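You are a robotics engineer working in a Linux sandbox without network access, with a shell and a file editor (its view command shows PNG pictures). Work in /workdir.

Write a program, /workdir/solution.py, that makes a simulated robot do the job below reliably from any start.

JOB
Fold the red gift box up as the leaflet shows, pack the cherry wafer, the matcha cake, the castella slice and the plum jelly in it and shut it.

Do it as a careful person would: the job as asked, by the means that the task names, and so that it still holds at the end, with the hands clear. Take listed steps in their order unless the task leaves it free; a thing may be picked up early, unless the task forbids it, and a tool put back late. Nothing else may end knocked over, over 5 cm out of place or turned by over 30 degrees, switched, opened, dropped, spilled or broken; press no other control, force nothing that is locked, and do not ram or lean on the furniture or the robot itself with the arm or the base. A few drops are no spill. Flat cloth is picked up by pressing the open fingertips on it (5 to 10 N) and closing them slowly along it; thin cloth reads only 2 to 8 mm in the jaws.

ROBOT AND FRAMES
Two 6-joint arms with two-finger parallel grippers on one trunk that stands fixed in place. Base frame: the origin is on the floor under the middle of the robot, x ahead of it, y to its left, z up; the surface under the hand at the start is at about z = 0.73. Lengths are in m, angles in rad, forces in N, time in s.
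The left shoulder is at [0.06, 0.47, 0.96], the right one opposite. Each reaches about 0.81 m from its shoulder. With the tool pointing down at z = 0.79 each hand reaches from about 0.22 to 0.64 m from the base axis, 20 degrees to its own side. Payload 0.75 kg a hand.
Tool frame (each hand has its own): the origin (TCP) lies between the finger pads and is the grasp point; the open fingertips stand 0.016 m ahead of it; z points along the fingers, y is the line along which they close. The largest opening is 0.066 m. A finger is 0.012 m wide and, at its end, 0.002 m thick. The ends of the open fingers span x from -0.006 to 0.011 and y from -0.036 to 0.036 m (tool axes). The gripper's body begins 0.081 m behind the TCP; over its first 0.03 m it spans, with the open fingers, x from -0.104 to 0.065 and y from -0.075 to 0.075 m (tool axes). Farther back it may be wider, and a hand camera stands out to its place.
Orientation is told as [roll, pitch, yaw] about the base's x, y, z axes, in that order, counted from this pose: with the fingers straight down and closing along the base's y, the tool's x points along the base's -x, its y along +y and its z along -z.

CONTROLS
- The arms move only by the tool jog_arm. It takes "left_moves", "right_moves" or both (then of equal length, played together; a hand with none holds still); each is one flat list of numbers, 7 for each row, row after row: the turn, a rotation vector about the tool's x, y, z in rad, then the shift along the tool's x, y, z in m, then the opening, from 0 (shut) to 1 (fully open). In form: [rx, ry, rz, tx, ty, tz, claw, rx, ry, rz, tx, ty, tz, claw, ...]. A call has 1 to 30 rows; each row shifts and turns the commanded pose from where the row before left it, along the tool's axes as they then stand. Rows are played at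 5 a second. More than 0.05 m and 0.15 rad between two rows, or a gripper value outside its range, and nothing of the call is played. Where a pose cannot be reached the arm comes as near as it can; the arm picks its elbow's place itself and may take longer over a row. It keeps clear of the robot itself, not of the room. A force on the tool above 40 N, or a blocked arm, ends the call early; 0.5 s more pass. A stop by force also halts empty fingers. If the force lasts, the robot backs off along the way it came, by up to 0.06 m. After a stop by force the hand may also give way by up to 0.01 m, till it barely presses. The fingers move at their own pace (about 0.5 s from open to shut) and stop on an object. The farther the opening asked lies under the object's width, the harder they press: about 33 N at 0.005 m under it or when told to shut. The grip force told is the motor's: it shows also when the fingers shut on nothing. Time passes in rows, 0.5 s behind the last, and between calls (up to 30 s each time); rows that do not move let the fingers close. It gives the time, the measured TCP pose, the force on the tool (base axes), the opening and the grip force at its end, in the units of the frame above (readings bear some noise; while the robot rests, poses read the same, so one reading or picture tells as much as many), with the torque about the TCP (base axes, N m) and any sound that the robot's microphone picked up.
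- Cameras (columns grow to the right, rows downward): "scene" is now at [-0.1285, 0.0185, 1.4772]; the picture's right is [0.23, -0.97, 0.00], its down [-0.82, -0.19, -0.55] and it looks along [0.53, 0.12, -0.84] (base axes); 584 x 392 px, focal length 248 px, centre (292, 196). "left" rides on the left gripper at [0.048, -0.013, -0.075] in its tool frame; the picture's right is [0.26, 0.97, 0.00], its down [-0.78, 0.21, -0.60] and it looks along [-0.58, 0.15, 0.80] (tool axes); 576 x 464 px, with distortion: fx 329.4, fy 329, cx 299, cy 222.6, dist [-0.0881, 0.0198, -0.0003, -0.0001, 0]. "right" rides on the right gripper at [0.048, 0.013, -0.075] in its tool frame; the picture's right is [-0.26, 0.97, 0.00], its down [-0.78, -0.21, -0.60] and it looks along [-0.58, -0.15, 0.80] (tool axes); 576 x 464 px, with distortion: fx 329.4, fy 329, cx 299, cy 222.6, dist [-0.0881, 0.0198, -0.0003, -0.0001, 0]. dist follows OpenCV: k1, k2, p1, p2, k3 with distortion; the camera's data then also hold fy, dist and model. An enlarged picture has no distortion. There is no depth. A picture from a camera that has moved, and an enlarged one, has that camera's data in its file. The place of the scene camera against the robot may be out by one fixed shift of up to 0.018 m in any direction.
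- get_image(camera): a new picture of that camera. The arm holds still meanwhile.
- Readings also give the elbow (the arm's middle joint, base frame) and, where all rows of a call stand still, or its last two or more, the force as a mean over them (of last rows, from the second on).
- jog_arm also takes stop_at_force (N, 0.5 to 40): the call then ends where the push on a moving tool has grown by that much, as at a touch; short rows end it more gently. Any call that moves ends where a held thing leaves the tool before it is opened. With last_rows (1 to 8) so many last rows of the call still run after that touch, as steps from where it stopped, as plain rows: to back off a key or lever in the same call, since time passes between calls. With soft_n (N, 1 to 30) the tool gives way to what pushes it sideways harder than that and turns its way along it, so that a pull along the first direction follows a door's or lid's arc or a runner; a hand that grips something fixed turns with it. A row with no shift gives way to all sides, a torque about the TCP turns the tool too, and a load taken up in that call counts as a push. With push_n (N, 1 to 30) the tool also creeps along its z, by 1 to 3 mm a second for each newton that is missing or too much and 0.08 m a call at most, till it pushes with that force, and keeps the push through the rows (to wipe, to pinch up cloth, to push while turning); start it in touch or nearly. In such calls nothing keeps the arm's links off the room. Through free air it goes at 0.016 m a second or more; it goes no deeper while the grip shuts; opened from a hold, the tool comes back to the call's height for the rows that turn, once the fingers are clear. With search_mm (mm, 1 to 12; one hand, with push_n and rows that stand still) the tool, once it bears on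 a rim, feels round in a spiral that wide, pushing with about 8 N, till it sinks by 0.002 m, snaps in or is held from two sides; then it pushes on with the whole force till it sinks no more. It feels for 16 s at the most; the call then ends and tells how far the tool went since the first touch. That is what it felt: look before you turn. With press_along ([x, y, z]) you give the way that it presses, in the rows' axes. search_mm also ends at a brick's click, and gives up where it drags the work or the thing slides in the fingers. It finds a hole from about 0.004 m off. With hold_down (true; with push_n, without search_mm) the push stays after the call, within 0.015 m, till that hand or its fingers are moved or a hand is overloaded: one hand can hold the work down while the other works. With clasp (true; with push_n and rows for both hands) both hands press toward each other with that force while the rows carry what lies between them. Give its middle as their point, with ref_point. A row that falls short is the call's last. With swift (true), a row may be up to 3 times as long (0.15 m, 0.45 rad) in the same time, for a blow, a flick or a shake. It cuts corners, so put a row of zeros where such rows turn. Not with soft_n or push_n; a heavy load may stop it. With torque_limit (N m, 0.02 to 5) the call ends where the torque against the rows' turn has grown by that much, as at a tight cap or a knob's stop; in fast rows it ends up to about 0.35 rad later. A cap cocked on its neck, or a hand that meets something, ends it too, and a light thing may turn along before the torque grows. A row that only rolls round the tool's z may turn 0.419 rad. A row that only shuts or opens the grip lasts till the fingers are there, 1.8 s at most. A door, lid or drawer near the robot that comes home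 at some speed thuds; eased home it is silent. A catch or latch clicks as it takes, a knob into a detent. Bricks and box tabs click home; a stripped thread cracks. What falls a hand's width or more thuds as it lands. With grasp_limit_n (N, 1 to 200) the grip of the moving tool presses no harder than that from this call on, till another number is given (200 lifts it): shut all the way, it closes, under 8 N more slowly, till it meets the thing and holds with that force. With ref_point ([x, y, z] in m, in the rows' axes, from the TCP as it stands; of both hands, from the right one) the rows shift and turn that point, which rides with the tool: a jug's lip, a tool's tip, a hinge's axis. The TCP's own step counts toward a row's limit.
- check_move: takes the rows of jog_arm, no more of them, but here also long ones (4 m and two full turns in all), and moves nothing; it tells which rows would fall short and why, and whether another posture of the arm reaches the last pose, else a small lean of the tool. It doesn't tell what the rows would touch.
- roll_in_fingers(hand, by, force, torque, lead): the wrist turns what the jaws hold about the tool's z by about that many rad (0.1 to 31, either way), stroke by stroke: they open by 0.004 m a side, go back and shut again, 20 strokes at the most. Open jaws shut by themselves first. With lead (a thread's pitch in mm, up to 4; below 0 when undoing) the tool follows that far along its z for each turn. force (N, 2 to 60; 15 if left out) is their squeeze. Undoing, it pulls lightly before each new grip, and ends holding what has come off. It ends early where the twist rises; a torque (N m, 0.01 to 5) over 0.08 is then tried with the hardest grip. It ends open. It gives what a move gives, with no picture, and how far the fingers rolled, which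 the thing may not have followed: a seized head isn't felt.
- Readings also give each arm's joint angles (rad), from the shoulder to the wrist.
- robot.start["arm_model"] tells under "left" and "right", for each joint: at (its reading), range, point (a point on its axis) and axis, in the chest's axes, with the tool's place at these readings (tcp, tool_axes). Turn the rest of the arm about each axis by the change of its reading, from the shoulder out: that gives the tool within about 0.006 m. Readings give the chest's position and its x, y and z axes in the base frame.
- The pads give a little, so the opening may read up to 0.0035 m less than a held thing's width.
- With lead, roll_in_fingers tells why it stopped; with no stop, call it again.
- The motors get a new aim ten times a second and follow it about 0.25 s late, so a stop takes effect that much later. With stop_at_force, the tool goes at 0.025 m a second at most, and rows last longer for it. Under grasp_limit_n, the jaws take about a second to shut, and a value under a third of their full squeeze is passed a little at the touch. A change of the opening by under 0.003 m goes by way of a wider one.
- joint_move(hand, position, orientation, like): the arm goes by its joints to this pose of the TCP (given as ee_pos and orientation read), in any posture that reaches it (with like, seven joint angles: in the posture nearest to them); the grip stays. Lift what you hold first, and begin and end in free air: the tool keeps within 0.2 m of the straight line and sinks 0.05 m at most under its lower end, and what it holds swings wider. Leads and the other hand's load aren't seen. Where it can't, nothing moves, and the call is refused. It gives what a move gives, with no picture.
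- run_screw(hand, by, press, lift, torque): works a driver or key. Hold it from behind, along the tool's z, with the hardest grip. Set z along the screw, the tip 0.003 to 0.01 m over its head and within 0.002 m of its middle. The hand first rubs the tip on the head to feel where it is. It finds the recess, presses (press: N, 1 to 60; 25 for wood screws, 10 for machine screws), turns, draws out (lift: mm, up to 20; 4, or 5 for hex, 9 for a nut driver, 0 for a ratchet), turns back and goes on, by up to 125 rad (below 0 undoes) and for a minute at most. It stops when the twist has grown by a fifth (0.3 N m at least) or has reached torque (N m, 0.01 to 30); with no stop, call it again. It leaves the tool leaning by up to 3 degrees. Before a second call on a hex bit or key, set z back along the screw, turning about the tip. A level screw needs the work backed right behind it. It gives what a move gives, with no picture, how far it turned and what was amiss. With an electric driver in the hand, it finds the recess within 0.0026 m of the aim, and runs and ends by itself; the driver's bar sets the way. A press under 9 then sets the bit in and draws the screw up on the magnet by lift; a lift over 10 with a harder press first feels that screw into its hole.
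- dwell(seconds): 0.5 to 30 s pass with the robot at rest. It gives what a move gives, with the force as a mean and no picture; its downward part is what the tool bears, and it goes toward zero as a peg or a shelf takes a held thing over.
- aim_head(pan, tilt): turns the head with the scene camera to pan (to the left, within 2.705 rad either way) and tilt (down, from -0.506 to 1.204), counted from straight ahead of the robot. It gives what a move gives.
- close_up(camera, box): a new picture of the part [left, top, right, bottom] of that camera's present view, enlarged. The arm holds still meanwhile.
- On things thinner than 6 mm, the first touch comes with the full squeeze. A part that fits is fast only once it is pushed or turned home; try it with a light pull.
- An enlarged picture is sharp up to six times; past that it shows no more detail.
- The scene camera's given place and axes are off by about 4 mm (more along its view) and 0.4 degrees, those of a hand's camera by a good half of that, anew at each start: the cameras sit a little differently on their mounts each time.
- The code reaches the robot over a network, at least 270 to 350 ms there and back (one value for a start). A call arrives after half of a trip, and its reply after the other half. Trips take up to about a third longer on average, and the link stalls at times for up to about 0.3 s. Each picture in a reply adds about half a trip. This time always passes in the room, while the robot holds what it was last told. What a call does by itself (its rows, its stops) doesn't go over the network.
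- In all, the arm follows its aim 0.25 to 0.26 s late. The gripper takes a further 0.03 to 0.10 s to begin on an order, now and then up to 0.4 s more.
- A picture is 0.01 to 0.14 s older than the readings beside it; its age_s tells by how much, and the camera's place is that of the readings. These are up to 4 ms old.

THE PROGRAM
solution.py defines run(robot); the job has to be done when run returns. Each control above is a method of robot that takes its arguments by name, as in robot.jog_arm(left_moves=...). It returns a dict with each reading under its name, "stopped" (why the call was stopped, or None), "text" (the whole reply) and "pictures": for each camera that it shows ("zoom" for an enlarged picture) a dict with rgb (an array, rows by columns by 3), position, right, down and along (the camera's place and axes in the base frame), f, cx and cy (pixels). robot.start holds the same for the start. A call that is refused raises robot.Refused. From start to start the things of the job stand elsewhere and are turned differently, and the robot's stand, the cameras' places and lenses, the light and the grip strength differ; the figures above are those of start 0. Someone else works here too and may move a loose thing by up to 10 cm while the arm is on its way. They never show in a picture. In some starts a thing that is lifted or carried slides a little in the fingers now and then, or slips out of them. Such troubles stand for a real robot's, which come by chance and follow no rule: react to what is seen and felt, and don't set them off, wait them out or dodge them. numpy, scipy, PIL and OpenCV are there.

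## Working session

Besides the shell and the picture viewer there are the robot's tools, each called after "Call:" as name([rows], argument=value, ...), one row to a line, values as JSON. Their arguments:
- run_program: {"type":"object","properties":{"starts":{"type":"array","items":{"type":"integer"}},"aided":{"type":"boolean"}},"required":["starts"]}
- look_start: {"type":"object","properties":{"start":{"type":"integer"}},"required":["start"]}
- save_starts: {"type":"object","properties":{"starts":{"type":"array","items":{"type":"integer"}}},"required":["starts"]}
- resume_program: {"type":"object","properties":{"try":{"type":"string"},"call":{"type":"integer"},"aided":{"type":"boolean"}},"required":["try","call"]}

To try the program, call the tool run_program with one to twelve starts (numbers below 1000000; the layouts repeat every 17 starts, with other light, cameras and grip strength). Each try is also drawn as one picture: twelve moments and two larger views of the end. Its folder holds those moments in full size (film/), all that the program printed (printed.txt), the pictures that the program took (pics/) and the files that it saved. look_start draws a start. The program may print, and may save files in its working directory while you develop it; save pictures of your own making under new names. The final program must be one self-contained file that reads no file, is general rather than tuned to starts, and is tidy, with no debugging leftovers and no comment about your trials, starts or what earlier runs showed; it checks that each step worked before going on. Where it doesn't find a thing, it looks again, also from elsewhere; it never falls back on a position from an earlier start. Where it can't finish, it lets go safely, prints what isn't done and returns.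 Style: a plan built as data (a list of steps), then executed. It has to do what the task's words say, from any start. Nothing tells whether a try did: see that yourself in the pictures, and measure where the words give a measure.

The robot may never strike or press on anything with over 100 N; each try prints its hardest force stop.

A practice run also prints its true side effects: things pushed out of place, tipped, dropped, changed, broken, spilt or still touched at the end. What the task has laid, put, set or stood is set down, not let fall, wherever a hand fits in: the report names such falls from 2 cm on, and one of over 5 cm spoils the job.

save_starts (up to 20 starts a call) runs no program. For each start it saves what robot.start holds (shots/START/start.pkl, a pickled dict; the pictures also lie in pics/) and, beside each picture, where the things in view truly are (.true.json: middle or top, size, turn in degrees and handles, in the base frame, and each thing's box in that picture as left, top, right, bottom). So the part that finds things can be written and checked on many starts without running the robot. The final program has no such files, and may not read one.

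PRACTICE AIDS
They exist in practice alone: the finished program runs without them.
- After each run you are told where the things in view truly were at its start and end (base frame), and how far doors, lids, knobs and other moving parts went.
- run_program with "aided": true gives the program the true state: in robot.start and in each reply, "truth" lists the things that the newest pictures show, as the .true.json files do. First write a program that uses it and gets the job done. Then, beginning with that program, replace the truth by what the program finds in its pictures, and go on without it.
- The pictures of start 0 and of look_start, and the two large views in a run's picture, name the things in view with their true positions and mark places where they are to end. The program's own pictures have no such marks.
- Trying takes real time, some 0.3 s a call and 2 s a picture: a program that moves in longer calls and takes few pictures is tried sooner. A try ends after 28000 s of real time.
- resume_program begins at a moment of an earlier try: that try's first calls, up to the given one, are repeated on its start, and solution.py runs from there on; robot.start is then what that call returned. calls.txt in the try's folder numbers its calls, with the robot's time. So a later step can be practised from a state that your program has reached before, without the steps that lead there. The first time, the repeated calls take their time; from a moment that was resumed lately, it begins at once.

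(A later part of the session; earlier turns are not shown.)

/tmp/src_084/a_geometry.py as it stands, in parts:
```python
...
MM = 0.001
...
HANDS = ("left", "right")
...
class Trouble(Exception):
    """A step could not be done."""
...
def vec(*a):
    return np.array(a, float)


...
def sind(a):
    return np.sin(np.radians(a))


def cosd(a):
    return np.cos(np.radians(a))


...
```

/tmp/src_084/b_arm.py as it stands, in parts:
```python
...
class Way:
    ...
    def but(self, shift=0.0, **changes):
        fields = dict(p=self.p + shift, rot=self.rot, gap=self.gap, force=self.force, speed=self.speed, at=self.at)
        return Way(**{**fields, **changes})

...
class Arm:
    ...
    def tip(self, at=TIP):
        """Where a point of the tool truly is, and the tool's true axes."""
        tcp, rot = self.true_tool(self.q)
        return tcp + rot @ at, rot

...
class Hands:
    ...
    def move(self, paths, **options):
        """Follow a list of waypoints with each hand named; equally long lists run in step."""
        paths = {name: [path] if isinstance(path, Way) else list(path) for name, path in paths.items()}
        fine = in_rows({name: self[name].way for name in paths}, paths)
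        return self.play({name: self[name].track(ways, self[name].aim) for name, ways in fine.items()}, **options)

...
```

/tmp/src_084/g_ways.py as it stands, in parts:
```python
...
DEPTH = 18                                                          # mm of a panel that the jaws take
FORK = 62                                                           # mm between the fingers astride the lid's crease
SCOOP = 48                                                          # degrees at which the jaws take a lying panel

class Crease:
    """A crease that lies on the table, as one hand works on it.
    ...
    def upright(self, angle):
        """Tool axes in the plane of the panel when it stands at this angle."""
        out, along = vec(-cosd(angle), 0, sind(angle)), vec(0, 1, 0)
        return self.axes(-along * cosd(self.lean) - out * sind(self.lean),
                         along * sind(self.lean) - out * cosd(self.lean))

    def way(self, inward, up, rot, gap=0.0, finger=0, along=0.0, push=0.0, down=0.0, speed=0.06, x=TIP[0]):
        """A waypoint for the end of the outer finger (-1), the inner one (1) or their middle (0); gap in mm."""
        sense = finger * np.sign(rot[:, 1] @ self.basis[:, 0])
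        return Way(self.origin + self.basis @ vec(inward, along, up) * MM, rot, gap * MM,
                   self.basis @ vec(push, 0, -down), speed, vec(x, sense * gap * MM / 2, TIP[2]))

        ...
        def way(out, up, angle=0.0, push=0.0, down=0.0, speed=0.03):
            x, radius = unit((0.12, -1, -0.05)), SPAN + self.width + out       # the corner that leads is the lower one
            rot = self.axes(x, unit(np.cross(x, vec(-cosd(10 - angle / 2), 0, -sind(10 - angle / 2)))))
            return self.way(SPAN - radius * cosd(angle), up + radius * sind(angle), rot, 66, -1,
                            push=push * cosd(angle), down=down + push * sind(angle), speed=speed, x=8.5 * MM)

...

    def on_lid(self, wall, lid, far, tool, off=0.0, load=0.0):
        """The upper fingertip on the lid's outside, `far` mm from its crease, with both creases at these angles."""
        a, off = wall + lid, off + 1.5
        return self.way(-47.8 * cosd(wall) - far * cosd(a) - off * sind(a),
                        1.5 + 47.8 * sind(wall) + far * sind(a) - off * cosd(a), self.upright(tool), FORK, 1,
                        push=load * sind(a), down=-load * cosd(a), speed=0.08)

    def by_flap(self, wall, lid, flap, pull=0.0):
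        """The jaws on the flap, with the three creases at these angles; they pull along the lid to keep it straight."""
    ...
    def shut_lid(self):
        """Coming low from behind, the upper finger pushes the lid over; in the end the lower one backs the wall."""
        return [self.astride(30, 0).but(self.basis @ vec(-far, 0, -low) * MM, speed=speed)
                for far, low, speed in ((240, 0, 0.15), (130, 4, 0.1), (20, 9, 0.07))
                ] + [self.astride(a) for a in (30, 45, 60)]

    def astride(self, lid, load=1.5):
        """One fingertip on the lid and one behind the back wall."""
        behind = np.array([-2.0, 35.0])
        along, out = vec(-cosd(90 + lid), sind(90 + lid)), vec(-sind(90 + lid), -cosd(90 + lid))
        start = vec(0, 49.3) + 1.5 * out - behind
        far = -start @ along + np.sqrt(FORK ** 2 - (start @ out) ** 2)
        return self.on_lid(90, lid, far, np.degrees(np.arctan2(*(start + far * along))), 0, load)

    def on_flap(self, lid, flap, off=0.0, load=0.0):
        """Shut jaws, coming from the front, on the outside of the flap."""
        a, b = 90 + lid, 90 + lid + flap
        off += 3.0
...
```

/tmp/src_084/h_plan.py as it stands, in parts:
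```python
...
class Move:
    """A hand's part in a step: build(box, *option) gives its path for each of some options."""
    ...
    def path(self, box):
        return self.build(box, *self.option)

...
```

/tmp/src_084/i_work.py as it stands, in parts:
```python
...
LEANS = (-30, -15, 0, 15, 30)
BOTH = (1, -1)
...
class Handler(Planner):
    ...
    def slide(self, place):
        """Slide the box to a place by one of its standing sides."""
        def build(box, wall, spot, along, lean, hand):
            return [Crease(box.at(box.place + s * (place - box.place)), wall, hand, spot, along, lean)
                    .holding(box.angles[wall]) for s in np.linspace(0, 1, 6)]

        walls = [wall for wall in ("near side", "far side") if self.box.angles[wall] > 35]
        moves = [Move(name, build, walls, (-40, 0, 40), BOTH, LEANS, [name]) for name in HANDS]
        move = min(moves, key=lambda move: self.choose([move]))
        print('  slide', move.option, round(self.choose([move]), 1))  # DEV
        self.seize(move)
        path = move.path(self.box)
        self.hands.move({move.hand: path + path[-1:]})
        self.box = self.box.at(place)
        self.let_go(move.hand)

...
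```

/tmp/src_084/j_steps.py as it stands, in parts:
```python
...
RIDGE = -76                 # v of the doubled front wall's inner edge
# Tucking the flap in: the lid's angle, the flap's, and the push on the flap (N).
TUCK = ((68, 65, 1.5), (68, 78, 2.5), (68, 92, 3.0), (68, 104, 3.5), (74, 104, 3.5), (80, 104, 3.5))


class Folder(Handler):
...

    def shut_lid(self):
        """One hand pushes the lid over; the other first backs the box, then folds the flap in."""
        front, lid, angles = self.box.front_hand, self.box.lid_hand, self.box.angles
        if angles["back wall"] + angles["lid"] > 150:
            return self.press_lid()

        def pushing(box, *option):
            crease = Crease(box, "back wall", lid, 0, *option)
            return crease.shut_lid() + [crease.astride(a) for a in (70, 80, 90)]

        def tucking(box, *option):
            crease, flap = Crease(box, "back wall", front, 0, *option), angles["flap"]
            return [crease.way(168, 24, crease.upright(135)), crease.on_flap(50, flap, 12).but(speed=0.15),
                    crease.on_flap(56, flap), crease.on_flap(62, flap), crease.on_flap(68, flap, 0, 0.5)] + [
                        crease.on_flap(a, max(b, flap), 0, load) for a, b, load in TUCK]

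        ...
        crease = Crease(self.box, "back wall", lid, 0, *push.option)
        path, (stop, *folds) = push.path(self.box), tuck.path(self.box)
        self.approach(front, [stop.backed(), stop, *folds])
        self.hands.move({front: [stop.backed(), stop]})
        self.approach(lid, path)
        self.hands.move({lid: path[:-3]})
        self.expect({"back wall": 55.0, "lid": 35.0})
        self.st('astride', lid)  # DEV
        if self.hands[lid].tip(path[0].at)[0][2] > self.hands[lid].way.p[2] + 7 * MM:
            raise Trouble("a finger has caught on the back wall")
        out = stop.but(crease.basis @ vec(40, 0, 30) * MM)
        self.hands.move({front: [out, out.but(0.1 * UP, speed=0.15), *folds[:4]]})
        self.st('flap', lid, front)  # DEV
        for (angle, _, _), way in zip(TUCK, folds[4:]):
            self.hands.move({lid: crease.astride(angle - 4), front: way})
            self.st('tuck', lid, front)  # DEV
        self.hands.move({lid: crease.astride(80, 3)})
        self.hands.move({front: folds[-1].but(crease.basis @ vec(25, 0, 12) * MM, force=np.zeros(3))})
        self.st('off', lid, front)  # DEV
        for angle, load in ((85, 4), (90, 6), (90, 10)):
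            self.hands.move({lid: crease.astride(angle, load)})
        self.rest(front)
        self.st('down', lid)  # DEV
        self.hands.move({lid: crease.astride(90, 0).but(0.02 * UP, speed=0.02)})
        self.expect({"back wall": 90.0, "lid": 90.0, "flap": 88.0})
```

```bash
cd /workdir; for s in 86 89 90 91 94 95; do echo "=== $s"; n=$(grep -n "== shut the lid" runs/084_start$s/log.txt | head -1 | cut -d: -f1); sed -n "$n,\$p" runs/084_start$s/log.txt | grep -E "^(==|LOC|Could|down|GAVE|END)" | cut -c1-170 | head -14; done
```

```text
=== 86
== shut the lid 1604 #620  box [0.4, 0.078, 0.731] -25 tilt 0; plum j [0.417, 0.033, 0.742] -115 tilt 0; Llid wing 98.7; back wall 41.3   
LOC [379.  41. -15.] mis 0.014 err [-1.1  0.7 -0.6] iw 86+5 lid -0+4
down 1689 #648  l lag [0.3 4.6 2.7] w63.1 box [0.389, 0.04, 0.731] -17 tilt 0; plum j [0.413, -0.004, 0.742] -108 tilt 0; back wall 90.5; lid 87.7; Rback ear 90.1; wall t
LOC [379.  43. -17.] mis 0.007 err [-0.9  0.1 -0.3] iw 85+6 *bw 51-1 *lid 53+0 *flap 31-0
Could not yet shut the lid: the pictures don't show it done.
== shut the lid 1696 #653  box [0.388, 0.038, 0.731] -17 tilt 0; plum j [0.412, -0.006, 0.742] -107 tilt 0   
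down 1750 #676  l lag [ 8.2  5.1 15.4] w63.1 box [0.395, 0.037, 0.731] -17 tilt 0; plum j [0.419, -0.007, 0.742] -108 tilt 0; back wall 89.4; lid 76.2; lid flap 92.9; wal
LOC [387.  41. -17.] mis 0.001 err [-0.  -0.4 -0.2] wt 94-5 iw 85+6 *bw 86-2 *lid 80+2 *flap 89+0 nw 98+5
Could not yet shut the lid: the pictures don't show it done.
== shut the lid 1757 #681  box [0.394, 0.036, 0.731] -17 tilt 0; plum j [0.418, -0.008, 0.742] -107 tilt 0; back wall 86; Llid wing 98; Lside 89.7; lid 79.7; Rback ear 89
LOC [385.  30. -18.] mis 0.000 err [-0.4 -0.  -0.5] wt 95-6 iw 84+7 *bw 86-0 *lid 80-0 *flap 89+3 nw 98+6
Could not yet shut the lid: a move ended early (stopped in row 18 (left hand): the force on the tool passed its limit at 42 N (the readings are from after the stop); the 
== shut the lid 1782 #691  box [0.393, 0.026, 0.731] -18 tilt 0; plum j [0.417, -0.019, 0.742] -108 tilt 0; Llid wing 98; Lside 89.8; wall top 95; lid flap 88.7; Rback ea
LOC [379.  21. -20.] mis 0.001 err [-0.7 -0.3 -0.2] wt 95-6 iw 84+7 *bw 86-0 *lid 80-0 *flap 89+3 nw 98+6
=== 89
== shut the lid 1525 #573  box [0.375, 0.079, 0.731] -26 tilt 0; plum j [0.391, 0.033, 0.742] -27 tilt 0; Llid wing 95.6; lid flap 52.5; back wall 41.9   
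LOC [381.  79.   4.] mis 0.004 err [-0.6  0.7 -0.3] 
down 1594 #601  l lag [6.  8.6 2.3] w64.1 box [0.384, 0.084, 0.731] 2 tilt 0; plum j [0.422, 0.05, 0.742] 1 tilt 0; back wall 90.6; lid 88.5; Rback ear 92; Llid wing 95.6
LOC [386.  82.   2.] mis 0.007 err [-0.1  0.6 -0.1] iw 85+6 *bw 51-3 *lid 53+3 *flap 15-0 nbe 89+14
Could not yet shut the lid: the pictures don't show it done.
== shut the lid 1600 #606  box [0.383, 0.081, 0.731] 2 tilt 0; plum j [0.421, 0.047, 0.742] 2 tilt 0; lid 53.2; Rlid wing 97.4; back wall 51.4; Lback ear 89.2; Lside 90.6
down 1656 #629  l lag [-1.7  3.   1.1] w64.2 box [0.387, 0.083, 0.731] 2 tilt 0; plum j [0.424, 0.048, 0.742] 1 tilt 0; back wall 90.5; lid 88.5; Lback ear 90.1; Rlid win
LOC [389.  82.   2.] mis 0.007 err [-0.3 -0.3 -0.2] iw 85+6 *bw 52-2 *lid 55+2 *flap 14+1 nbe 89+14
Could not yet shut the lid: the pictures don't show it done.
== shut the lid 1662 #634  box [0.387, 0.082, 0.731] 2 tilt 0; plum j [0.424, 0.047, 0.742] 1 tilt 0; lid 54.8; back wall 51.8; Rlid wing 96.9; Lback ear 89.2   
down 1708 #653  l lag [-0.   4.9  1.2] w64.0 box [0.39, 0.085, 0.731] 3 tilt 0; plum j [0.428, 0.05, 0.742] 2 tilt 0; back wall 90.5; lid 88.5; Lback ear 90.1; Rlid wing 
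LOC [392.  86.   3.] mis 0.008 err [-1.1  0.6 -0.6] iw 85+6 *bw 52-0 *lid 55-0 *flap 13-1 nbe 89+14
Could not yet shut the lid: the pictures don't show it done.
== shut the lid 1715 #658  box [0.39, 0.084, 0.731] 3 tilt 0; plum j [0.428, 0.05, 0.742] 2 tilt 0; Lback ear 89.2   
=== 90
== shut the lid 1479 #569  box [0.363, 0.06, 0.731] -24 tilt 0; plum j [0.38, 0.013, 0.742] 159 tilt 0; Llid wing 98.2; back wall 41.9; Lside 89.9   
LOC [296. -82. -49.] mis 0.003 err [3.1 2.7 0.3] *bw 30+6 *lid -0+3 *flap 52+1
Could not yet shut the lid: the box has been moved.
== shut the lid 1500 #575  box [0.298, -0.084, 0.731] -49 tilt 0; plum j [0.3, -0.127, 0.742] 135 tilt 0; wall top 93; inner wall 86.2; lid flap 52.1; Rback ear 88   
LOC [335. -63. -21.] mis 0.001 err [-0.8  0.6 -0.3] 
down 1578 #607  l lag [ 9.   6.4 15.3] w61.9 box [0.346, -0.064, 0.731] -21 tilt 0; plum j [0.368, -0.101, 0.742] 164 tilt 0; back wall 90.5; lid 75; Lback ear 90.2; Llid
LOC [340. -65. -21.] mis 0.001 err [-0.1 -1.1  0. ] wt 94-5 iw 85+6 *bw 86-0 *lid 80-0 *flap 89+0
Could not yet shut the lid: the pictures don't show it done.
== shut the lid 1585 #612  box [0.343, -0.065, 0.731] -21 tilt 0; plum j [0.365, -0.102, 0.742] 164 tilt 0; wall top 94.1; inner wall 85.1   
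LOC [341. -68. -23.] mis 0.000 err [-0.1 -1.3  0.2] wt 95-6 iw 84+7 *bw 86-1 *lid 80+0 *flap 89-0
Could not yet shut the lid: the pictures don't show it done.
== shut the lid 1608 #619  box [0.344, -0.067, 0.732] -23 tilt 0; plum j [0.365, -0.106, 0.743] 162 tilt 0; wall top 95; inner wall 84.1   
LOC [341. -70. -25.] mis 0.001 err [-0.1 -1.7 -0.2] wt 95-6 iw 84+7 *bw 86-1 *lid 80+1 *flap 89-0
Could not yet shut the lid: the pictures don't show it done.
=== 91
== shut the lid 1689 #631  box [0.396, 0.084, 0.731] -25 tilt 0; plum j [0.417, 0.04, 0.742] 65 tilt 0; Llid wing 97.9; lid flap 48.9   
LOC [380. -20. -15.] mis 0.003 err [-0.  -0.9 -0.2] 
down 1776 #659  l lag [2.5 3.7 3.4] w64.5 box [0.379, -0.018, 0.731] -16 tilt 0; plum j [0.407, -0.058, 0.742] 74 tilt 0; back wall 90.5; lid 87.5; Rlid wing 97.1; Llid w
LOC [381. -20. -16.] mis 0.003 err [ -7.2 -28.4   0.3] *bw 82-32 *lid 53+1 *flap 32+0
Could not yet shut the lid: the pictures don't show it done.
== shut the lid 1784 #664  box [0.379, -0.019, 0.731] -16 tilt 0; plum j [0.406, -0.059, 0.742] 74 tilt 0; Llid wing 97.9; wall top 91.1; inner wall 88.1; Lback ear 88.5 
down 1840 #687  l lag [ 9.1  5.  15.6] w64.3 box [0.387, -0.021, 0.731] -17 tilt 0; plum j [0.414, -0.062, 0.742] 73 tilt 0; back wall 90.5; lid 74.9; Rback ear 90; Rlid 
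LOC [388. -23. -17.] mis 0.000 err [ 0.3 -0.5 -0.2] *bw 86-0 *lid 80-0 *flap 89-1
Could not yet shut the lid: the pictures don't show it done.
== shut the lid 1847 #692  box [0.386, -0.022, 0.731] -17 tilt 0; plum j [0.413, -0.063, 0.742] 73 tilt 0; wall top 93; inner wall 86.1   
LOC [390. -26. -19.] mis 0.000 err [ 0.3 -0.3 -0.4] wt 95-6 iw 85+6 *bw 86-1 *lid 80+1 *flap 89-1
Could not yet shut the lid: the pictures don't show it done.
== shut the lid 1870 #699  box [0.387, -0.026, 0.731] -19 tilt 0; plum j [0.413, -0.068, 0.742] 71 tilt 0; wall top 95.1; inner wall 85   
LOC [391. -31. -22.] mis 0.000 err [-0.1 -1.1  0.2] wt 95-6 iw 84+7 *bw 86-2 *lid 80+2 *flap 89-2
=== 94
== shut the lid 1550 #587  box [0.376, -0.062, 0.731] -155 tilt 0; plum j [0.423, -0.077, 0.742] 25 tilt 0; Rlid wing 95.5; lid flap 47.9; Rback ear 92.9; Llid wing 96.1;
down 1597 #606  r lag [ 7.6 -0.5 15.7] w62.2 box [0.378, -0.053, 0.731] -156 tilt 0; plum j [0.426, -0.068, 0.742] 24 tilt 0; back wall 86; lid 79.6; Lback ear 89.4; Rbac
LOC [384.  55. -24.] mis 0.006 err [ 5.   1.1 -0.3] *bw 86+2 *lid 80+1 *flap 89-10 ns 90-7 nbe 89+8 nw 96+8 fs 90+5
Could not yet shut the lid: the pictures don't show it done.
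== shut the lid 1604 #611  box [0.377, -0.054, 0.731] -156 tilt 0; plum j [0.424, -0.069, 0.742] 24 tilt 0; Rback ear 89.3; back wall 86; Rlid wing 95.5; Rside 89.5; lid 
LOC [378.  46. -23.] mis 0.005 err [ 4.6  1.7 -0.3] *bw 86+2 *lid 80+1 *flap 89-11 ns 90-6 nbe 89+9 nw 95+9 fs 90+5
Could not yet shut the lid: the pictures don't show it done.
== shut the lid 1624 #618  box [0.371, -0.045, 0.731] -157 tilt 0; plum j [0.418, -0.061, 0.742] 23 tilt 0; Rback ear 89.3; back wall 86; Rlid wing 95.4; Rside 89.5; Lbac
LOC [372.  52. -24.] mis 0.005 err [ 5.3  1.4 -0.3] iw 85+6 *bw 86+1 *lid 80+2 *flap 89-11 ns 90-6 nbe 89+9 nw 95+9 fs 90+5
Could not yet shut the lid: a move ended early (stopped in row 16 (left hand): the force on the tool passed its limit at 46 N (the readings are from after the stop); the 
== shut the lid 1647 #628  box [0.364, -0.051, 0.731] -156 tilt 0; plum j [0.413, -0.065, 0.742] 24 tilt 0; Rback ear 89.3; back wall 86; Rlid wing 95.4; Rside 89.7; lid 
LOC [365.  58. -26.] mis 0.006 err [ 5.1  1.1 -0.2] wt 94-5 iw 85+6 *bw 86+1 *lid 80+2 *flap 89-12 ns 90-6 nbe 89+9 nw 95+9 fs 90+5
Could not yet shut the lid: a move ended early (stopped in row 16 (left hand): the force on the tool passed its limit at 45 N (the readings are from after the stop); the 
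== shut the lid 1676 #638  box [0.358, -0.057, 0.731] -154 tilt 0; plum j [0.408, -0.069, 0.742] 26 tilt 0; Rback ear 89.3; Rlid wing 95.4; Rside 89.7; lid 79.8; Lback ea
=== 95
== shut the lid 1550 #582  box [0.401, 0.023, 0.731] -28 tilt 0; plum j [0.412, -0.024, 0.742] -118 tilt 0; Llid wing 99.4; lid flap 53.1; back wall 41.5; wall top 91.5  
LOC [343. -78. -16.] mis 0.006 err [1.8 0.1 0. ] lid 0+5
down 1644 #614  l lag [ 9.8  4.2 15.8] w62.5 box [0.351, -0.075, 0.731] -17 tilt 0; plum j [0.371, -0.12, 0.742] -108 tilt 0; back wall 90.5; lid 74.9; Rback ear 90.1; Lb
LOC [346. -81. -17.] mis 0.001 err [ 0.8 -0.7  0. ] iw 86+5 *bw 86-1 *lid 80+2 *flap 89-2
Could not yet shut the lid: the pictures don't show it done.
== shut the lid 1651 #619  box [0.349, -0.076, 0.731] -17 tilt 0; plum j [0.368, -0.121, 0.742] -107 tilt 0; lid flap 88.8; wall top 93.5; inner wall 85.7; lid 79.7; Llid
LOC [341. -75. -20.] mis 0.000 err [ 2.5 -1.8  0.1] wt 95-6 iw 84+7 *bw 86-2 *lid 80+2 *flap 89-8
Could not yet shut the lid: a move ended early (stopped in row 12 (right hand): the force on the tool passed its limit at 42 N (the readings are from after the stop); the
== shut the lid 1674 #629  box [0.342, -0.069, 0.731] -20 tilt 0; plum j [0.363, -0.116, 0.742] -110 tilt 0; lid flap 88.7; wall top 94.8; inner wall 84.3; lid 79.8; Rsid
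LOC [333. -74. -22.] mis 0.000 err [ 2.3 -1.5 -0.2] wt 95-6 iw 84+7 *bw 86-1 *lid 80+2 *flap 89+1 nw 99+5
Could not yet shut the lid: a move ended early (stopped in row 13 (right hand): the force on the tool passed its limit at 46 N (the readings are from after the stop); the
== shut the lid 1697 #639  box [0.335, -0.068, 0.731] -21 tilt 0; plum j [0.355, -0.116, 0.742] -112 tilt 0; lid flap 88.7; wall top 95; inner wall 84.1; Rside 89.8; lid 
LOC [327. -63. -24.] mis 0.000 err [ 2.2 -1.7  0. ] wt 95-6 iw 84+7 *bw 86-1 *lid 80+2 *flap 89+1 nw 99+5
Could not yet shut the lid: a move ended early (stopped in row 13 (right hand): the force on the tool passed its limit at 42 N (the readings are from after the stop); the
```

```bash
cd /workdir; cat src/b_arm.py
```

```text
from a_geometry import *  # DEV
# -------------------------------------------------------------------- arms

JOINTS = [0, 1, 3, 4, 5, 6]                             # the model's third joint is fixed
STIFFNESS = vec(43, 265, 227, 10, 37, 10)               # N m / rad of the joint servos
FRICTION = vec(5.0, 1.7, 3.5, 3.0, 1.7, 3.0) * 1e-3     # rad of lag without load
LOAD_FRICTION = 1.9e-3                                  # further rad of lag for each N m
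SAG = 3.25e-3                                           # rad for each N m of weight
TIP = vec(0.003, 0, 0.016)                              # middle of the fingers' ends, tool axes
WRIST = vec(0, 0, 0.2)                                  # from the wrist to the TCP, tool axes
REACH = 0.58                                            # of the wrist from the shoulder, with the elbow still bent
JAW = 0.066                                             # widest opening
ROW = 0.2                                               # seconds


class Way:
    """A waypoint: where the tool's point `at` is to be, the tool's axes, its opening and the force to bear there."""

    def __init__(self, p, rot, gap=0.0, force=(0, 0, 0), speed=0.15, at=TIP):
        self.p, self.rot, self.gap, self.at = np.array(p, float), rot, gap, at
        self.force, self.speed = np.array(force, float), speed

    def but(self, shift=0.0, **changes):
        fields = dict(p=self.p + shift, rot=self.rot, gap=self.gap, force=self.force, speed=self.speed, at=self.at)
        return Way(**{**fields, **changes})

    def backed(self):
        """The waypoint a little up and back from this one, by which the hand comes and goes."""
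        return self.but(0.035 * unit(UP - self.rot[:, 2]), force=np.zeros(3), speed=0.15)

    def turned(self, pivot, spin):
        return self.but(p=pivot + turn(spin) @ (self.p - pivot), rot=turn(spin) @ self.rot)

    def towards(self, other, s):
        return Way(self.p + s * (other.p - self.p),
                   turn(s * turn_of(other.rot @ self.rot.T)) @ self.rot,
                   self.gap + s * (other.gap - self.gap),
                   self.force + s * (other.force - self.force), other.speed,
                   self.at + s * (other.at - self.at))

    def rows_to(self, other):
        here = self.p + self.rot @ (other.at - self.at)
        need = max(np.linalg.norm(other.p - here) / (other.speed * ROW),
                   np.linalg.norm(turn_of(other.rot @ self.rot.T)) / 0.11,
                   np.linalg.norm(other.force - self.force) / 3.0,
                   abs(other.gap - self.gap) / 0.02)
        return max(1, int(np.ceil(need - 1e-6)))


def in_rows(last, paths):
    """The waypoints of each row that leads the hands, in step, from their last waypoints along their paths."""
    fine = {name: [] for name in paths}
    for k in range(max(map(len, paths.values()))):
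        goal = {name: path[min(k, len(path) - 1)] for name, path in paths.items()}
        n = max(last[name].rows_to(goal[name]) for name in paths)
        for name in paths:
            fine[name] += [last[name].towards(goal[name], (i + 1) / n) for i in range(n)]
        last = goal
    return fine


def poses(path):
    """TCP places and tool axes along a path, closely enough spaced to follow the wrist."""
    ways = list(path[:1])
    for a, b in zip(path, path[1:]):
        n = int(np.linalg.norm(turn_of(b.rot @ a.rot.T)) / 0.25) + 1
        ways += [a.towards(b, (k + 1) / n) for k in range(n)]
    return np.array([w.p - w.rot @ w.at for w in ways]), np.array([w.rot for w in ways])


class Arm:
    """One arm: its chain, its calibration, and commands that make up for friction and sag."""

    def __init__(self, start, name):
        model, chest = start["arm_model"][name], np.array(start["chest position"])
        self.name, self.side = name, SIDE[name]
        self.zero = np.array(model["at"])[JOINTS]
        self.limits = np.array(model["range"])[JOINTS]
        self.points = np.array(model["point"])[JOINTS] + chest
        self.hinges = np.array([unit(a) for a in np.array(model["axis"])[JOINTS]])
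        self.tcp = np.array(model["tcp"]) + chest
        self.tool = Rotation.from_matrix(np.array(model["tool_axes"]).T).as_matrix()
        self.shoulder = self.points[1]
        self.straight = self.chain(np.zeros(6))
        self.error = np.zeros(17)       # joint zeros, base shift, camera shift, camera turn, base tilt
        self.read(start)
        self.mount = None               # the hand camera's told pose in tool axes
        self.settle(*self.chain(self.q)[:2], self.width)

    def chain(self, q):
        """TCP, tool axes, Jacobian and joint places at these joint angles."""
        rot, shift, places, hinges = np.eye(3), np.zeros(3), [], []
        for hinge, point, angle in zip(self.hinges, self.points, q - self.zero):
            places.append(rot @ point + shift)
            hinges.append(rot @ hinge)
            step = turn(hinge * angle)
            shift = shift + rot @ (point - step @ point)
            rot = rot @ step
        tcp, places, hinges = rot @ self.tcp + shift, np.array(places), np.array(hinges)
        return tcp, rot @ self.tool, np.vstack([np.cross(hinges, tcp - places).T, hinges.T]), places

    def invert(self, tcp, rot, q):
        """Joint angles near q for a pose, and by how much they miss it."""
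        weight = vec(1, 1, 1, 0.2, 0.2, 0.2)
        for _ in range(60):
            p, r, jac, _ = self.chain(q)
            miss = weight * np.r_[tcp - p, turn_of(rot @ r.T)]
            if np.abs(miss).max() < 2e-5:
                break
            jac = jac * weight[:, None]
            step = jac.T @ np.linalg.solve(jac @ jac.T + 1e-5 * np.eye(6), miss)
            q = np.clip(q + step * min(1.0, 0.3 / np.abs(step).max()), *self.limits.T)
        return q, np.linalg.norm(miss)

    def postures(self, tcp, rot):
        """Joint angles along paths of tool poses (the last axis before the vectors runs along a path).

        Gives them for the wrist bent either way, with how ill each path suits the arm (over 1 is doubtful)."""
        _, tool, jac, at = self.straight
        upper, fore, hinges = at[2] - at[1], at[4] - at[2], jac[3:].T
        ahead = np.cross(hinges[1], UP)
        wrist = tcp - rot @ WRIST - self.shoulder - self.error[6:9]
        a, b, far = np.linalg.norm(upper), np.linalg.norm(fore), np.linalg.norm(wrist, axis=-1)
        span, rise = np.clip(far, 0.05, a + b - 1e-4), np.arcsin(wrist[..., 2] / far)
        pitch = np.arctan2(upper[2], upper @ ahead) - rise - np.arccos((a * a + span ** 2 - b * b) / (2 * a * span))
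        droop = np.arctan2(fore[2], fore @ ahead) - rise + np.arccos((b * b + span ** 2 - a * a) / (2 * b * span))
        swing = np.arctan2(np.cross(ahead, wrist) @ hinges[0], wrist @ ahead)
        basis = np.stack([hinges[3], hinges[4], np.cross(hinges[3], hinges[4])], 1)
        m = basis.T @ turns(hinges[1], -droop) @ turns(hinges[0], -swing) @ rot @ tool.T @ basis
        q = np.stack([swing, pitch, droop - pitch, np.arctan2(m[..., 1, 0], -m[..., 2, 0]),
                      np.arccos(np.clip(m[..., 0, 0], -1, 1)),
                      np.arctan2(m[..., 0, 1], m[..., 0, 2]) * np.sign(hinges[3] @ hinges[5])], -1)
        crossed = np.abs(wrap(np.diff(q[..., 3], prepend=q[..., :1, 3]))) > np.pi / 2     # the wrist passes straight
        flipped = (np.cumsum(crossed, -1) % 2 == 1)[..., None]
        other = q * (1, 1, 1, 1, -1, 1) + (0, 0, 0, np.pi, 0, np.pi)
        q = np.unwrap(np.stack([np.where(flipped, other, q), np.where(flipped, q, other)]), axis=-2)
        middle = (q.max(-2, keepdims=True) + q.min(-2, keepdims=True)) / 2
        q = q + wrap(middle) - middle - self.error[:6]
        room = np.minimum(q - self.limits[:, 0], self.limits[:, 1] - q).min(-1)
        strain = (excess(far, REACH - 0.03, REACH) + excess(np.abs(q[..., 4]), 0.6, 0.25) + excess(room, 0.35, 0.12)
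                  + excess(room, 0.12, 0.05) + 0.2 * excess(np.abs(q[..., 3]), 1.2, 2.4))
        return q, strain.max(-1)

    def posture(self, path):
        """The best joint angles to begin a path with."""
        q, strain = self.postures(*poses(path))
        starts = q[strain.argsort(), 0]
        for start in starts[:2 * (strain.min() > 1)]:
            try:
                self.track(in_rows({self.name: path[0]}, {self.name: path})[self.name], start)
                return start
            except Trouble:
                continue
        return starts[0]

    def elbow(self, q):
        _, _, jac, at = self.straight
        return self.shoulder + turns(jac[3:, 0], q[..., 0]) @ turns(jac[3:, 1], q[..., 1]) @ (at[2] - at[1])

    def weight_torque(self, q):
        tcp, rot, jac, at = self.chain(q)
        masses = vec(0, 0.8, 0.35, 0.4, 0.12, 0.45)
        centres = np.array([at[0], (at[1] + at[2]) / 2, 0.4 * at[2] + 0.6 * at[3], (at[3] + at[4]) / 2,
                            (at[4] + at[5]) / 2, tcp - rot @ vec(0.005, 0, 0.1)])
        return np.array([jac[3:, j] @ np.cross(masses[j:] @ (centres[j:] - at[j]), -9.81 * UP)
                         for j in range(6)])

    def read(self, reply):
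        rot = Rotation.from_euler("xyz", reply[self.name + "_orientation"]).as_matrix() @ DOWNWARD
        self.q = self.invert(np.array(reply[self.name + "_ee_pos"]), rot,
                             np.array(reply[self.name + "_joint angles"])[JOINTS])[0]
        self.width = reply[self.name + "_width"]
        self.felt = np.array(reply[self.name + "_ft_force"])

    def read_camera(self, place, rot):
        """Joint angles from the camera pose told with a picture, which is newer than the last reading."""
        if self.mount is None:
            tcp, tool = self.chain(self.q)[:2]
            self.mount = (tool.T @ (place - tcp), tool.T @ rot)
        tool = rot @ self.mount[1].T
        self.q = self.invert(place - tool @ self.mount[0], tool, self.q)[0]

    def settle(self, tcp, rot, gap):
        """Take this commanded pose as the one that the next rows start from."""
        self.command, self.aim, self.sense = (tcp, rot), self.q, np.zeros(6)
        self.way, self.adrift, self.doubtful = Way(*self.tip(), gap), False, False

    def true_tool(self, q, error=None):
        error = self.error if error is None else error
        tcp, rot = self.chain(q + error[:6])[:2]
        tilt = turn((*error[15:], 0))
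        return self.shoulder + tilt @ (tcp - self.shoulder) + error[6:9], tilt @ rot

    def tip(self, at=TIP):
        """Where a point of the tool truly is, and the tool's true axes."""
        tcp, rot = self.true_tool(self.q)
        return tcp + rot @ at, rot

    def borne(self):
        """The force that the tool bears, judged by how far it lags behind its waypoint."""
        _, rot, jac, _ = self.chain(self.q)
        lever = jac[:3] + np.cross(jac[3:].T, rot @ self.way.at).T
        return self.way.force + np.linalg.solve(lever / STIFFNESS @ lever.T, self.way.p - self.tip(self.way.at)[0])

    def joints_for(self, way, near, rounds=25):
        """Joint angles near `near` for a waypoint, and by how much the fingertips miss it.

        With the wrist nearly straight or the arm stretched, the tool's axes give way before its tip does."""
        weight = vec(1, 1, 1, 0.02, 0.02, 0.02)
        damping = vec(0.002, 0.002, 0.002, 0.004, 0.001, 0.001)
        low, high = self.limits[:, 0] + 0.04, self.limits[:, 1] - 0.04
        low[2] = 0.55
        q, tilt = np.array(near, float), turn((*self.error[15:], 0))
        aim, aim_rot = self.shoulder + tilt.T @ (way.p - self.error[6:9] - self.shoulder), tilt.T @ way.rot
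        for _ in range(rounds + 2):
            tcp, rot, jac, _ = self.chain(q + self.error[:6])
            miss = np.r_[aim - tcp - rot @ way.at, turn_of(aim_rot @ rot.T)]
            jac[:3] += np.cross(jac[3:].T, rot @ way.at).T
            jac = jac * weight[:, None]
            for _ in range(2):
                step = np.linalg.solve(jac.T @ jac + np.diag(damping ** 2), jac.T @ (weight * miss))
                jac = jac * ~((q <= low) & (step < 0) | (q >= high) & (step > 0))
            q = np.clip(q + step * min(1.0, 0.3 / (np.abs(step).max() + 1e-9)), low, high)
            if np.abs(step).max() < 2e-4:
                break
        return q, np.linalg.norm(miss[:3]), np.linalg.norm(miss[3:])

    def track(self, ways, q):
        """Joint angles along closely spaced waypoints, from q on."""
        steps = []
        for way in ways:
            q, miss, askew = self.joints_for(way, q, 3)
            if miss > 4 * MM or askew > 0.3:
                raise Trouble("the %s hand cannot reach %s" % (self.name, np.round(way.p, 3)))
            steps.append((way, q))
        return steps

    def sweep(self, path):
        """Waypoints and joint angles that take the fingertips straight to a path's start, the wrist turning evenly."""
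        goal = path[0]
        end, miss, _ = self.joints_for(goal, self.posture(path))
        if miss > 4 * MM:
            raise Trouble("the %s hand cannot reach %s" % (self.name, np.round(goal.p, 3)))
        here, change = self.way.but(p=self.way.p + self.way.rot @ (goal.at - self.way.at), at=goal.at), end - self.aim
        count = int(max(np.linalg.norm(goal.p - here.p) / 0.038, np.linalg.norm(change[3:]) / 0.115,
                        np.linalg.norm(turn_of(goal.rot @ here.rot.T)) / 0.1)) + 2
        steps = []
        for s in np.linspace(0, 1, count + 1)[1:]:
            way, q = here.towards(goal, s), self.aim + s * change
            for _ in range(6):
                tcp, rot = self.true_tool(q)
                jac = self.chain(q)[2][:3, :3]
                q[:3] += np.linalg.solve(jac.T @ jac + 1e-3 * np.eye(3), jac.T @ (way.p - tcp - rot @ way.at))
                q[2] = max(q[2], 0.55)
            steps.append((way.but(rot=rot), q))
        return steps + [(goal, end)]

    def lead(self, q, sense):
        """By how much the joints' aims must lead them against gravity, and against friction in the sense they go."""
        weight = self.weight_torque(q)
        return sense * (FRICTION + LOAD_FRICTION * np.abs(weight)) - SAG * weight

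    def stopped(self, q):
        """A stop makes the arm's pose its command: the pose at q, or if that is unknown, one that it sank from."""
        if q is None:
            q = self.q + self.lead(self.q, np.sign(self.weight_torque(self.q))) * 0.6
        self.command, self.doubtful = self.chain(q)[:2], True

    def row(self, way, q):
        """The jog row that brings the arm to these joint angles while it bears the waypoint's force."""
        self.sense = np.clip(self.sense + (q - self.aim) / 1e-3, -1, 1)
        self.aim, self.way = q, way
        _, rot, jac, _ = self.chain(q)
        push = jac.T @ np.r_[way.force, np.cross(rot @ way.at, way.force)]
        tcp, rot = self.chain(np.clip(q + self.lead(q, self.sense) + push / STIFFNESS, *self.limits.T))[:2]
        last_tcp, last_rot = self.command
        spin, shift = turn_of(last_rot.T @ rot), last_rot.T @ (tcp - last_tcp)
        spin *= min(1.0, 0.148 / (np.linalg.norm(spin) + 1e-9))
        shift *= min(1.0, 0.049 / (np.linalg.norm(shift) + 1e-9))
        self.command = (last_tcp + last_rot @ shift, last_rot @ turn(spin))
        return [float(a) for a in (*spin, *shift, np.clip(way.gap / JAW, 0, 1))]


class Hands:
    """Both arms, moved along waypoints."""

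    def __init__(self, robot):
        self.robot = robot
        self.arms = {name: Arm(robot.start, name) for name in HANDS}
        self.heard = ""

    def __getitem__(self, name):
        return self.arms[name]

    def listen(self, reply):
        self.heard += " ".join(line for line in reply["text"].splitlines() if line.startswith("heard"))
        return reply

    def take(self, reply):
        for arm in self.arms.values():
            arm.read(reply)
        self.reply = reply  # DEV
        return self.listen(reply)

    def move(self, paths, **options):
        """Follow a list of waypoints with each hand named; equally long lists run in step."""
        paths = {name: [path] if isinstance(path, Way) else list(path) for name, path in paths.items()}
        fine = in_rows({name: self[name].way for name in paths}, paths)
        return self.play({name: self[name].track(ways, self[name].aim) for name, ways in fine.items()}, **options)

    def play(self, steps, carrying=False, **options):
        """Send equally long lists of waypoints and joint angles to the robot.

        Card that slides off the fingers ends a call too; unless something is being carried, the move goes on."""
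        done, count = 0, len(next(iter(steps.values())))
        while done < count:
            idle = {name: arm.q for name, arm in self.arms.items() if name not in steps}
            rows = {name + "_moves": [a for step in steps[name][done:done + 30] for a in self[name].row(*step)]
                    for name in steps}
            reply, options = self.take(self.robot.jog_arm(**rows, **options)), {}
            fault = reply["stopped"] or next((key for key in reply if "out of reach" in key), None)
            if not fault:
                done += 30
                continue
            print('FAULT', reply[fault] if fault in reply else fault)  # DEV
            for name in HANDS if reply["stopped"] else steps:
                self[name].stopped(idle.get(name))
            row = re.search(r"row (\d+)", fault)
            if carrying or not row or "left the tool" not in fault:
                for name in steps:
                    arm = self[name]
                    arm.way = Way(*arm.tip(), 0.0 if carrying else arm.width)
                    arm.aim, arm.adrift = arm.q, not reply["stopped"]
                raise Trouble("a move ended early (%s)" % fault)
            done = min(done + int(row.group(1)), count) - 1
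            steps = {name: steps[name][done:] + steps[name][-1:] if name in steps
                     else [(arm.way, arm.aim)] * (count - done + 1) for name, arm in self.arms.items()}
            done, count = 0, count - done + 1

    def swing(self, name, path):
        """Go through free air to the start of a path, in the posture that suits the path.

        Rows don't lead the wrist surely through its straight pose, so that stretch goes by the joints."""
        arm = self[name]
        steps = arm.sweep(path)
        straight = np.flatnonzero([abs(q[4]) < 0.3 for _, q in steps])
        if len(straight) and (steps[-1][1][4] * arm.aim[4] < 0 or abs(steps[-1][1][3] - arm.aim[3]) > 0.7):
            beyond = min(straight[-1] + 1, len(steps) - 1)
            self.play({name: steps[:straight[0]]})
            print('  crossing', name, np.round(arm.q, 2), np.round(steps[beyond][1], 2))  # DEV
            self.jump(name, *steps[beyond])
            print('  crossed', np.round(arm.q, 2))  # DEV
            steps = steps[beyond:]
        self.play({name: steps})
        if np.abs(arm.q - arm.aim).max() > 1.0:
            arm.adrift = True
            raise Trouble("the %s arm took another posture" % name)

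    def jump(self, name, way, q=None):
        """Go by the joints to a waypoint in free air; the robot's command is known afterwards."""
        arm = self[name]
        if q is None:
            q = arm.joints_for(way, arm.posture([way]))[0]
        tcp, rot = arm.chain(q)[:2]
        self.take(self.robot.joint_move(
            hand=name, position=tcp.tolist(), like=np.insert(q, 2, 0.0).tolist(),
            orientation=Rotation.from_matrix(rot @ DOWNWARD).as_euler("xyz").tolist()))
        arm.settle(tcp, rot, arm.way.gap)
```

```bash
cd /workdir/src; cat > /tmp/e85.py <<'EOF'
import sys;sys.path.insert(0,'/tmp');from sub import sub
sub('g_ways.py','''    def on_lid(self, wall, lid, far, tool, off=0.0, load=0.0):
        """The upper fingertip on the lid's outside, `far` mm from its crease, with both creases at these angles."""
        a, off = wall + lid, off + 1.5
        return self.way(-47.8 * cosd(wall) - far * cosd(a) - off * sind(a),
                        1.5 + 47.8 * sind(wall) + far * sind(a) - off * cosd(a), self.upright(tool), FORK, 1,
                        push=load * sind(a), down=-load * cosd(a), speed=0.08)

''','')
sub('g_ways.py','''        """Coming low from behind, the upper finger pushes the lid over; in the end the lower one backs the wall."""
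        return [self.astride(30, 0).but(self.basis @ vec(-far, 0, -low) * MM, speed=speed)
                for far, low, speed in ((240, 0, 0.15), (130, 4, 0.1), (20, 9, 0.07))
                ] + [self.astride(a) for a in (30, 45, 60)]

    def astride(self, lid, load=1.5):
        """One fingertip on the lid and one behind the back wall."""
        behind = np.array([-2.0, 35.0])
        along, out = vec(-cosd(90 + lid), sind(90 + lid)), vec(-sind(90 + lid), -cosd(90 + lid))
        start = vec(0, 49.3) + 1.5 * out - behind
        far = -start @ along + np.sqrt(FORK ** 2 - (start @ out) ** 2)
        return self.on_lid(90, lid, far, np.degrees(np.arctan2(*(start + far * along))), 0, load)
''','''        """Coming low from behind, the upper finger pushes the lid over; in the end the lower one backs the wall.

        The upper finger goes far out on the lid early, since later it would drag the box rather than slide there."""
        return [self.astride(30, 0, height=35).but(self.basis @ vec(-far, 0, -low) * MM, speed=speed)
                for far, low, speed in ((240, 0, 0.15), (130, 4, 0.1), (20, 9, 0.07))
                ] + [self.astride(24, height=42, gap=66), self.astride(45), self.astride(60)]

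    def astride(self, lid, load=1.5, brace=0.0, height=40, gap=62):
        """One fingertip bears on the lid, which is at this angle; the other braces the back wall at some height."""
        along, out = vec(sind(lid), cosd(lid)), vec(-cosd(lid), sind(lid))
        behind = vec(-2, height)
        start = vec(0, 49.3) + 1.5 * out - behind
        span = start + (np.sqrt(gap ** 2 - (start @ out) ** 2) - start @ along) * along
        return self.way(*(behind + span), self.upright(np.degrees(np.arctan2(*span))), gap, 1,
                        push=brace + load * cosd(lid), down=load * sind(lid), speed=0.08)
''')
sub('g_ways.py','''FORK = 62                                                           # mm between the fingers astride the lid's crease
''','')
sub('b_arm.py','''    def borne(self):''','''    def barred(self):
        """By how much the tool stays above its waypoint."""
        return self.tip(self.way.at)[0][2] - self.way.p[2]

    def borne(self):''')
sub('j_steps.py','''# Tucking the flap in: the lid's angle, the flap's, and the push on the flap (N).
TUCK = ((68, 65, 1.5), (68, 78, 2.5), (68, 92, 3.0), (68, 104, 3.5), (74, 104, 3.5), (80, 104, 3.5))
''','''# Tucking the flap in: the lid's angle, the flap's, the push on the flap and the one that braces the back wall (N).
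TUCK = ((68, 65, 1.5, 0), (68, 78, 2.5, 0), (68, 92, 3.0, 0), (68, 104, 3.5, 1), (74, 104, 3.5, 2), (80, 104, 3.5, 2.5))
''')
sub('j_steps.py','''        if angles["back wall"] + angles["lid"] > 150:''','''        if angles["back wall"] + angles["lid"] > 173:''')
sub('j_steps.py','''                        crease.on_flap(a, max(b, flap), 0, load) for a, b, load in TUCK]''','''                        crease.on_flap(a, max(b, flap), 0, load) for a, b, load, _ in TUCK]''')
sub('j_steps.py','''        if self.hands[lid].tip(path[0].at)[0][2] > self.hands[lid].way.p[2] + 7 * MM:''','''        if self.hands[lid].barred() > 7 * MM:''')
sub('j_steps.py','''        for (angle, _, _), way in zip(TUCK, folds[4:]):
            self.hands.move({lid: crease.astride(angle - 4), front: way})
            self.st('tuck', lid, front)  # DEV
        self.hands.move({lid: crease.astride(80, 3)})
        self.hands.move({front: folds[-1].but(crease.basis @ vec(25, 0, 12) * MM, force=np.zeros(3))})
''','''        self.tuck_flap(crease, Crease(self.box, "back wall", front, 0, *tuck.option))
        self.hands.move({lid: crease.astride(80, 3, TUCK[-1][-1])})
        self.hands.move({front: folds[-1].but(crease.basis @ vec(25, 0, 12) * MM, force=np.zeros(3))})
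''')
sub('j_steps.py','''    def shut_lid(self):
        """One hand pushes''','''    def tuck_flap(self, behind, ahead):
        """While the lid comes down the flap is folded in; farther each time if its edge lands on the front wall."""
        for extra in (0, 8, 16):
            for lid, flap, load, brace in TUCK[2 * (extra > 0):]:
                flap = max(flap + extra, self.box.angles["flap"])
                self.hands.move({behind.hand: behind.astride(lid - 4, brace=brace),
                                 ahead.hand: ahead.on_flap(lid, flap, 0, load)})
                self.st('tuck', behind.hand, ahead.hand)  # DEV
            if sum(self.hands[name].barred() for name in HANDS) < 6 * MM:
                return
        raise Trouble("the flap has caught on the front wall")

    def shut_lid(self):
        """One hand pushes''')
sub('i_work.py','''        walls = [wall for wall in ("near side", "far side") if self.box.angles[wall] > 35]
        moves = [Move(name, build, walls, (-40, 0, 40), BOTH, LEANS, [name]) for name in HANDS]
''','''        walls = [wall for wall in ("near side", "far side") if self.box.angles[wall] > 35]
        if self.box.angles["back wall"] + self.box.angles["lid"] > 20:      # keep clear of the raised lid
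            moves = [Move(name, build, walls, (-40, 0), [along], along * vec(0, 15, 30), [name])
                     for name, along in product([self.box.front_hand], BOTH)]
        else:
            moves = [Move(name, build, walls, (-40, 0, 40), BOTH, LEANS, [name]) for name in HANDS]
''')
EOF
python3 /tmp/e85.py; grep -n "borne\|FORK\|on_lid" *.py; cd /workdir; for s in 86 89 90 91 94 95; do echo "=== $s"; n=$(grep -n "== shut the lid" runs/084_start$s/log.txt | head -1 | cut -d: -f1); sed -n "$n,\$p" runs/084_start$s/log.txt | grep -E "place|slide|via|staged" | head -5; done;  for s in 81 82 83 87 92 96; do echo "=== $s"; n=$(grep -n "== shut the lid" runs/084_start$s/log.txt | head -1 | cut -d: -f1); sed -n "$n,\$p" runs/084_start$s/log.txt | grep -E "place|slide|via|staged" | head -5; done
```

```text
b_arm.py:203:    def borne(self):
=== 86
  place 0.7 -> 0.1 [  0.38    0.04  -15.001]
  slide ('near side', -40, 1, -15, 'left') 0.0
  staged 0.0 [('l', 1, 0), ('r', 1, -20)]
  staged 0.4 [('l', 1, 0), ('r', -1, 20)]
  staged 0.0 [('l', -30, 0, 15, -1, -55)]
=== 89
  place 2.0 -> 0.2 [0.38 0.08 5.  ]
  slide ('near side', -40, -1, 0, 'left') 0.0
  staged 0.0 [('l', 1, -20), ('r', 1, 0)]
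  staged 0.2 [('l', 1, 0), ('r', -1, 0)]
  staged 0.7 [('l', 1, 0), ('r', 1, 0)]
=== 90
  place 1.7 -> 0.2 [ 0.34  0.06 -5.  ]
  slide ('far side', 40, -1, 30, 'left') 0.0
  place 27.9 -> 0.3 [  0.34   -0.06  -20.001]
  slide ('near side', 40, -1, 15, 'left') 0.0
  staged 0.1 [('l', 1, 0), ('r', -1, 20)]
=== 91
  place 1.3 -> 0.2 [  0.38   -0.02  -15.001]
  slide ('near side', -40, 1, -30, 'left') 0.0
  staged 0.0 [('l', 1, 0), ('r', 1, -20)]
  staged 0.4 [('l', 1, 0), ('r', -1, 20)]
  staged 0.0 [('l', -30, 20, 15, 1, -55)]
=== 94
  staged 0.5 [('r', 1, 20), ('l', 1, -20)]
  staged 0.0 [('l', -30, 0, -15, 1, -55)]
  staged 0.0 [('l', -30, 20, -15, 1, -55)]
  staged 0.0 [('l', -30, 20, -15, -1, -55)]
  staged 0.0 [('l', 30, 0, -15, 1, -55)]
=== 95
  place 2.0 -> 0.3 [  0.34   -0.08  -15.001]
  slide ('far side', -40, 1, 15, 'right') 0.0
  staged 0.0 [('l', 1, 0), ('r', 1, 0)]
  staged 0.0 [('r', -30, 0, 0, -1, -55)]
  staged 0.0 [('r', -30, 0, 15, -1, -55)]
=== 81
  place 6.3 -> 0.2 [  0.44   -0.02  -20.001]
  slide ('near side', -40, 1, 15, 'left') 0.0
  staged 0.1 [('r', 1, 20), ('l', 1, -20)]
  staged 0.5 [('r', 1, 20), ('l', -1, 20)]
=== 82
  place 1.3 -> 0.2 [  0.4    -0.02  -15.001]
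  slide ('near side', -40, 1, -30, 'left') 0.0
  staged 0.1 [('l', 1, 0), ('r', 1, -20)]
=== 83
  place 10.6 -> 0.3 [ 0.34 -0.02  0.  ]
  slide ('far side', -40, 1, 15, 'right') 0.0
  staged 0.1 [('l', 1, -20), ('r', 1, -20)]
=== 87
  place 2.1 -> 0.1 [  0.38   -0.    -15.001]
  slide ('near side', -40, 1, -15, 'left') 0.0
  staged 0.0 [('l', 1, 0), ('r', 1, -20)]
=== 92
  place 63.7 -> 0.4 [ 0.38 -0.02  0.  ]
  slide ('near side', 40, -1, 15, 'right') 0.0
  staged 0.1 [('r', 1, 0), ('l', 1, -20)]
=== 96
  place 19.8 -> 0.2 [  0.4    -0.    -15.001]
  slide ('near side', -40, 1, 15, 'left') 0.0
  staged 0.1 [('r', 1, 0), ('l', 1, -20)]
```

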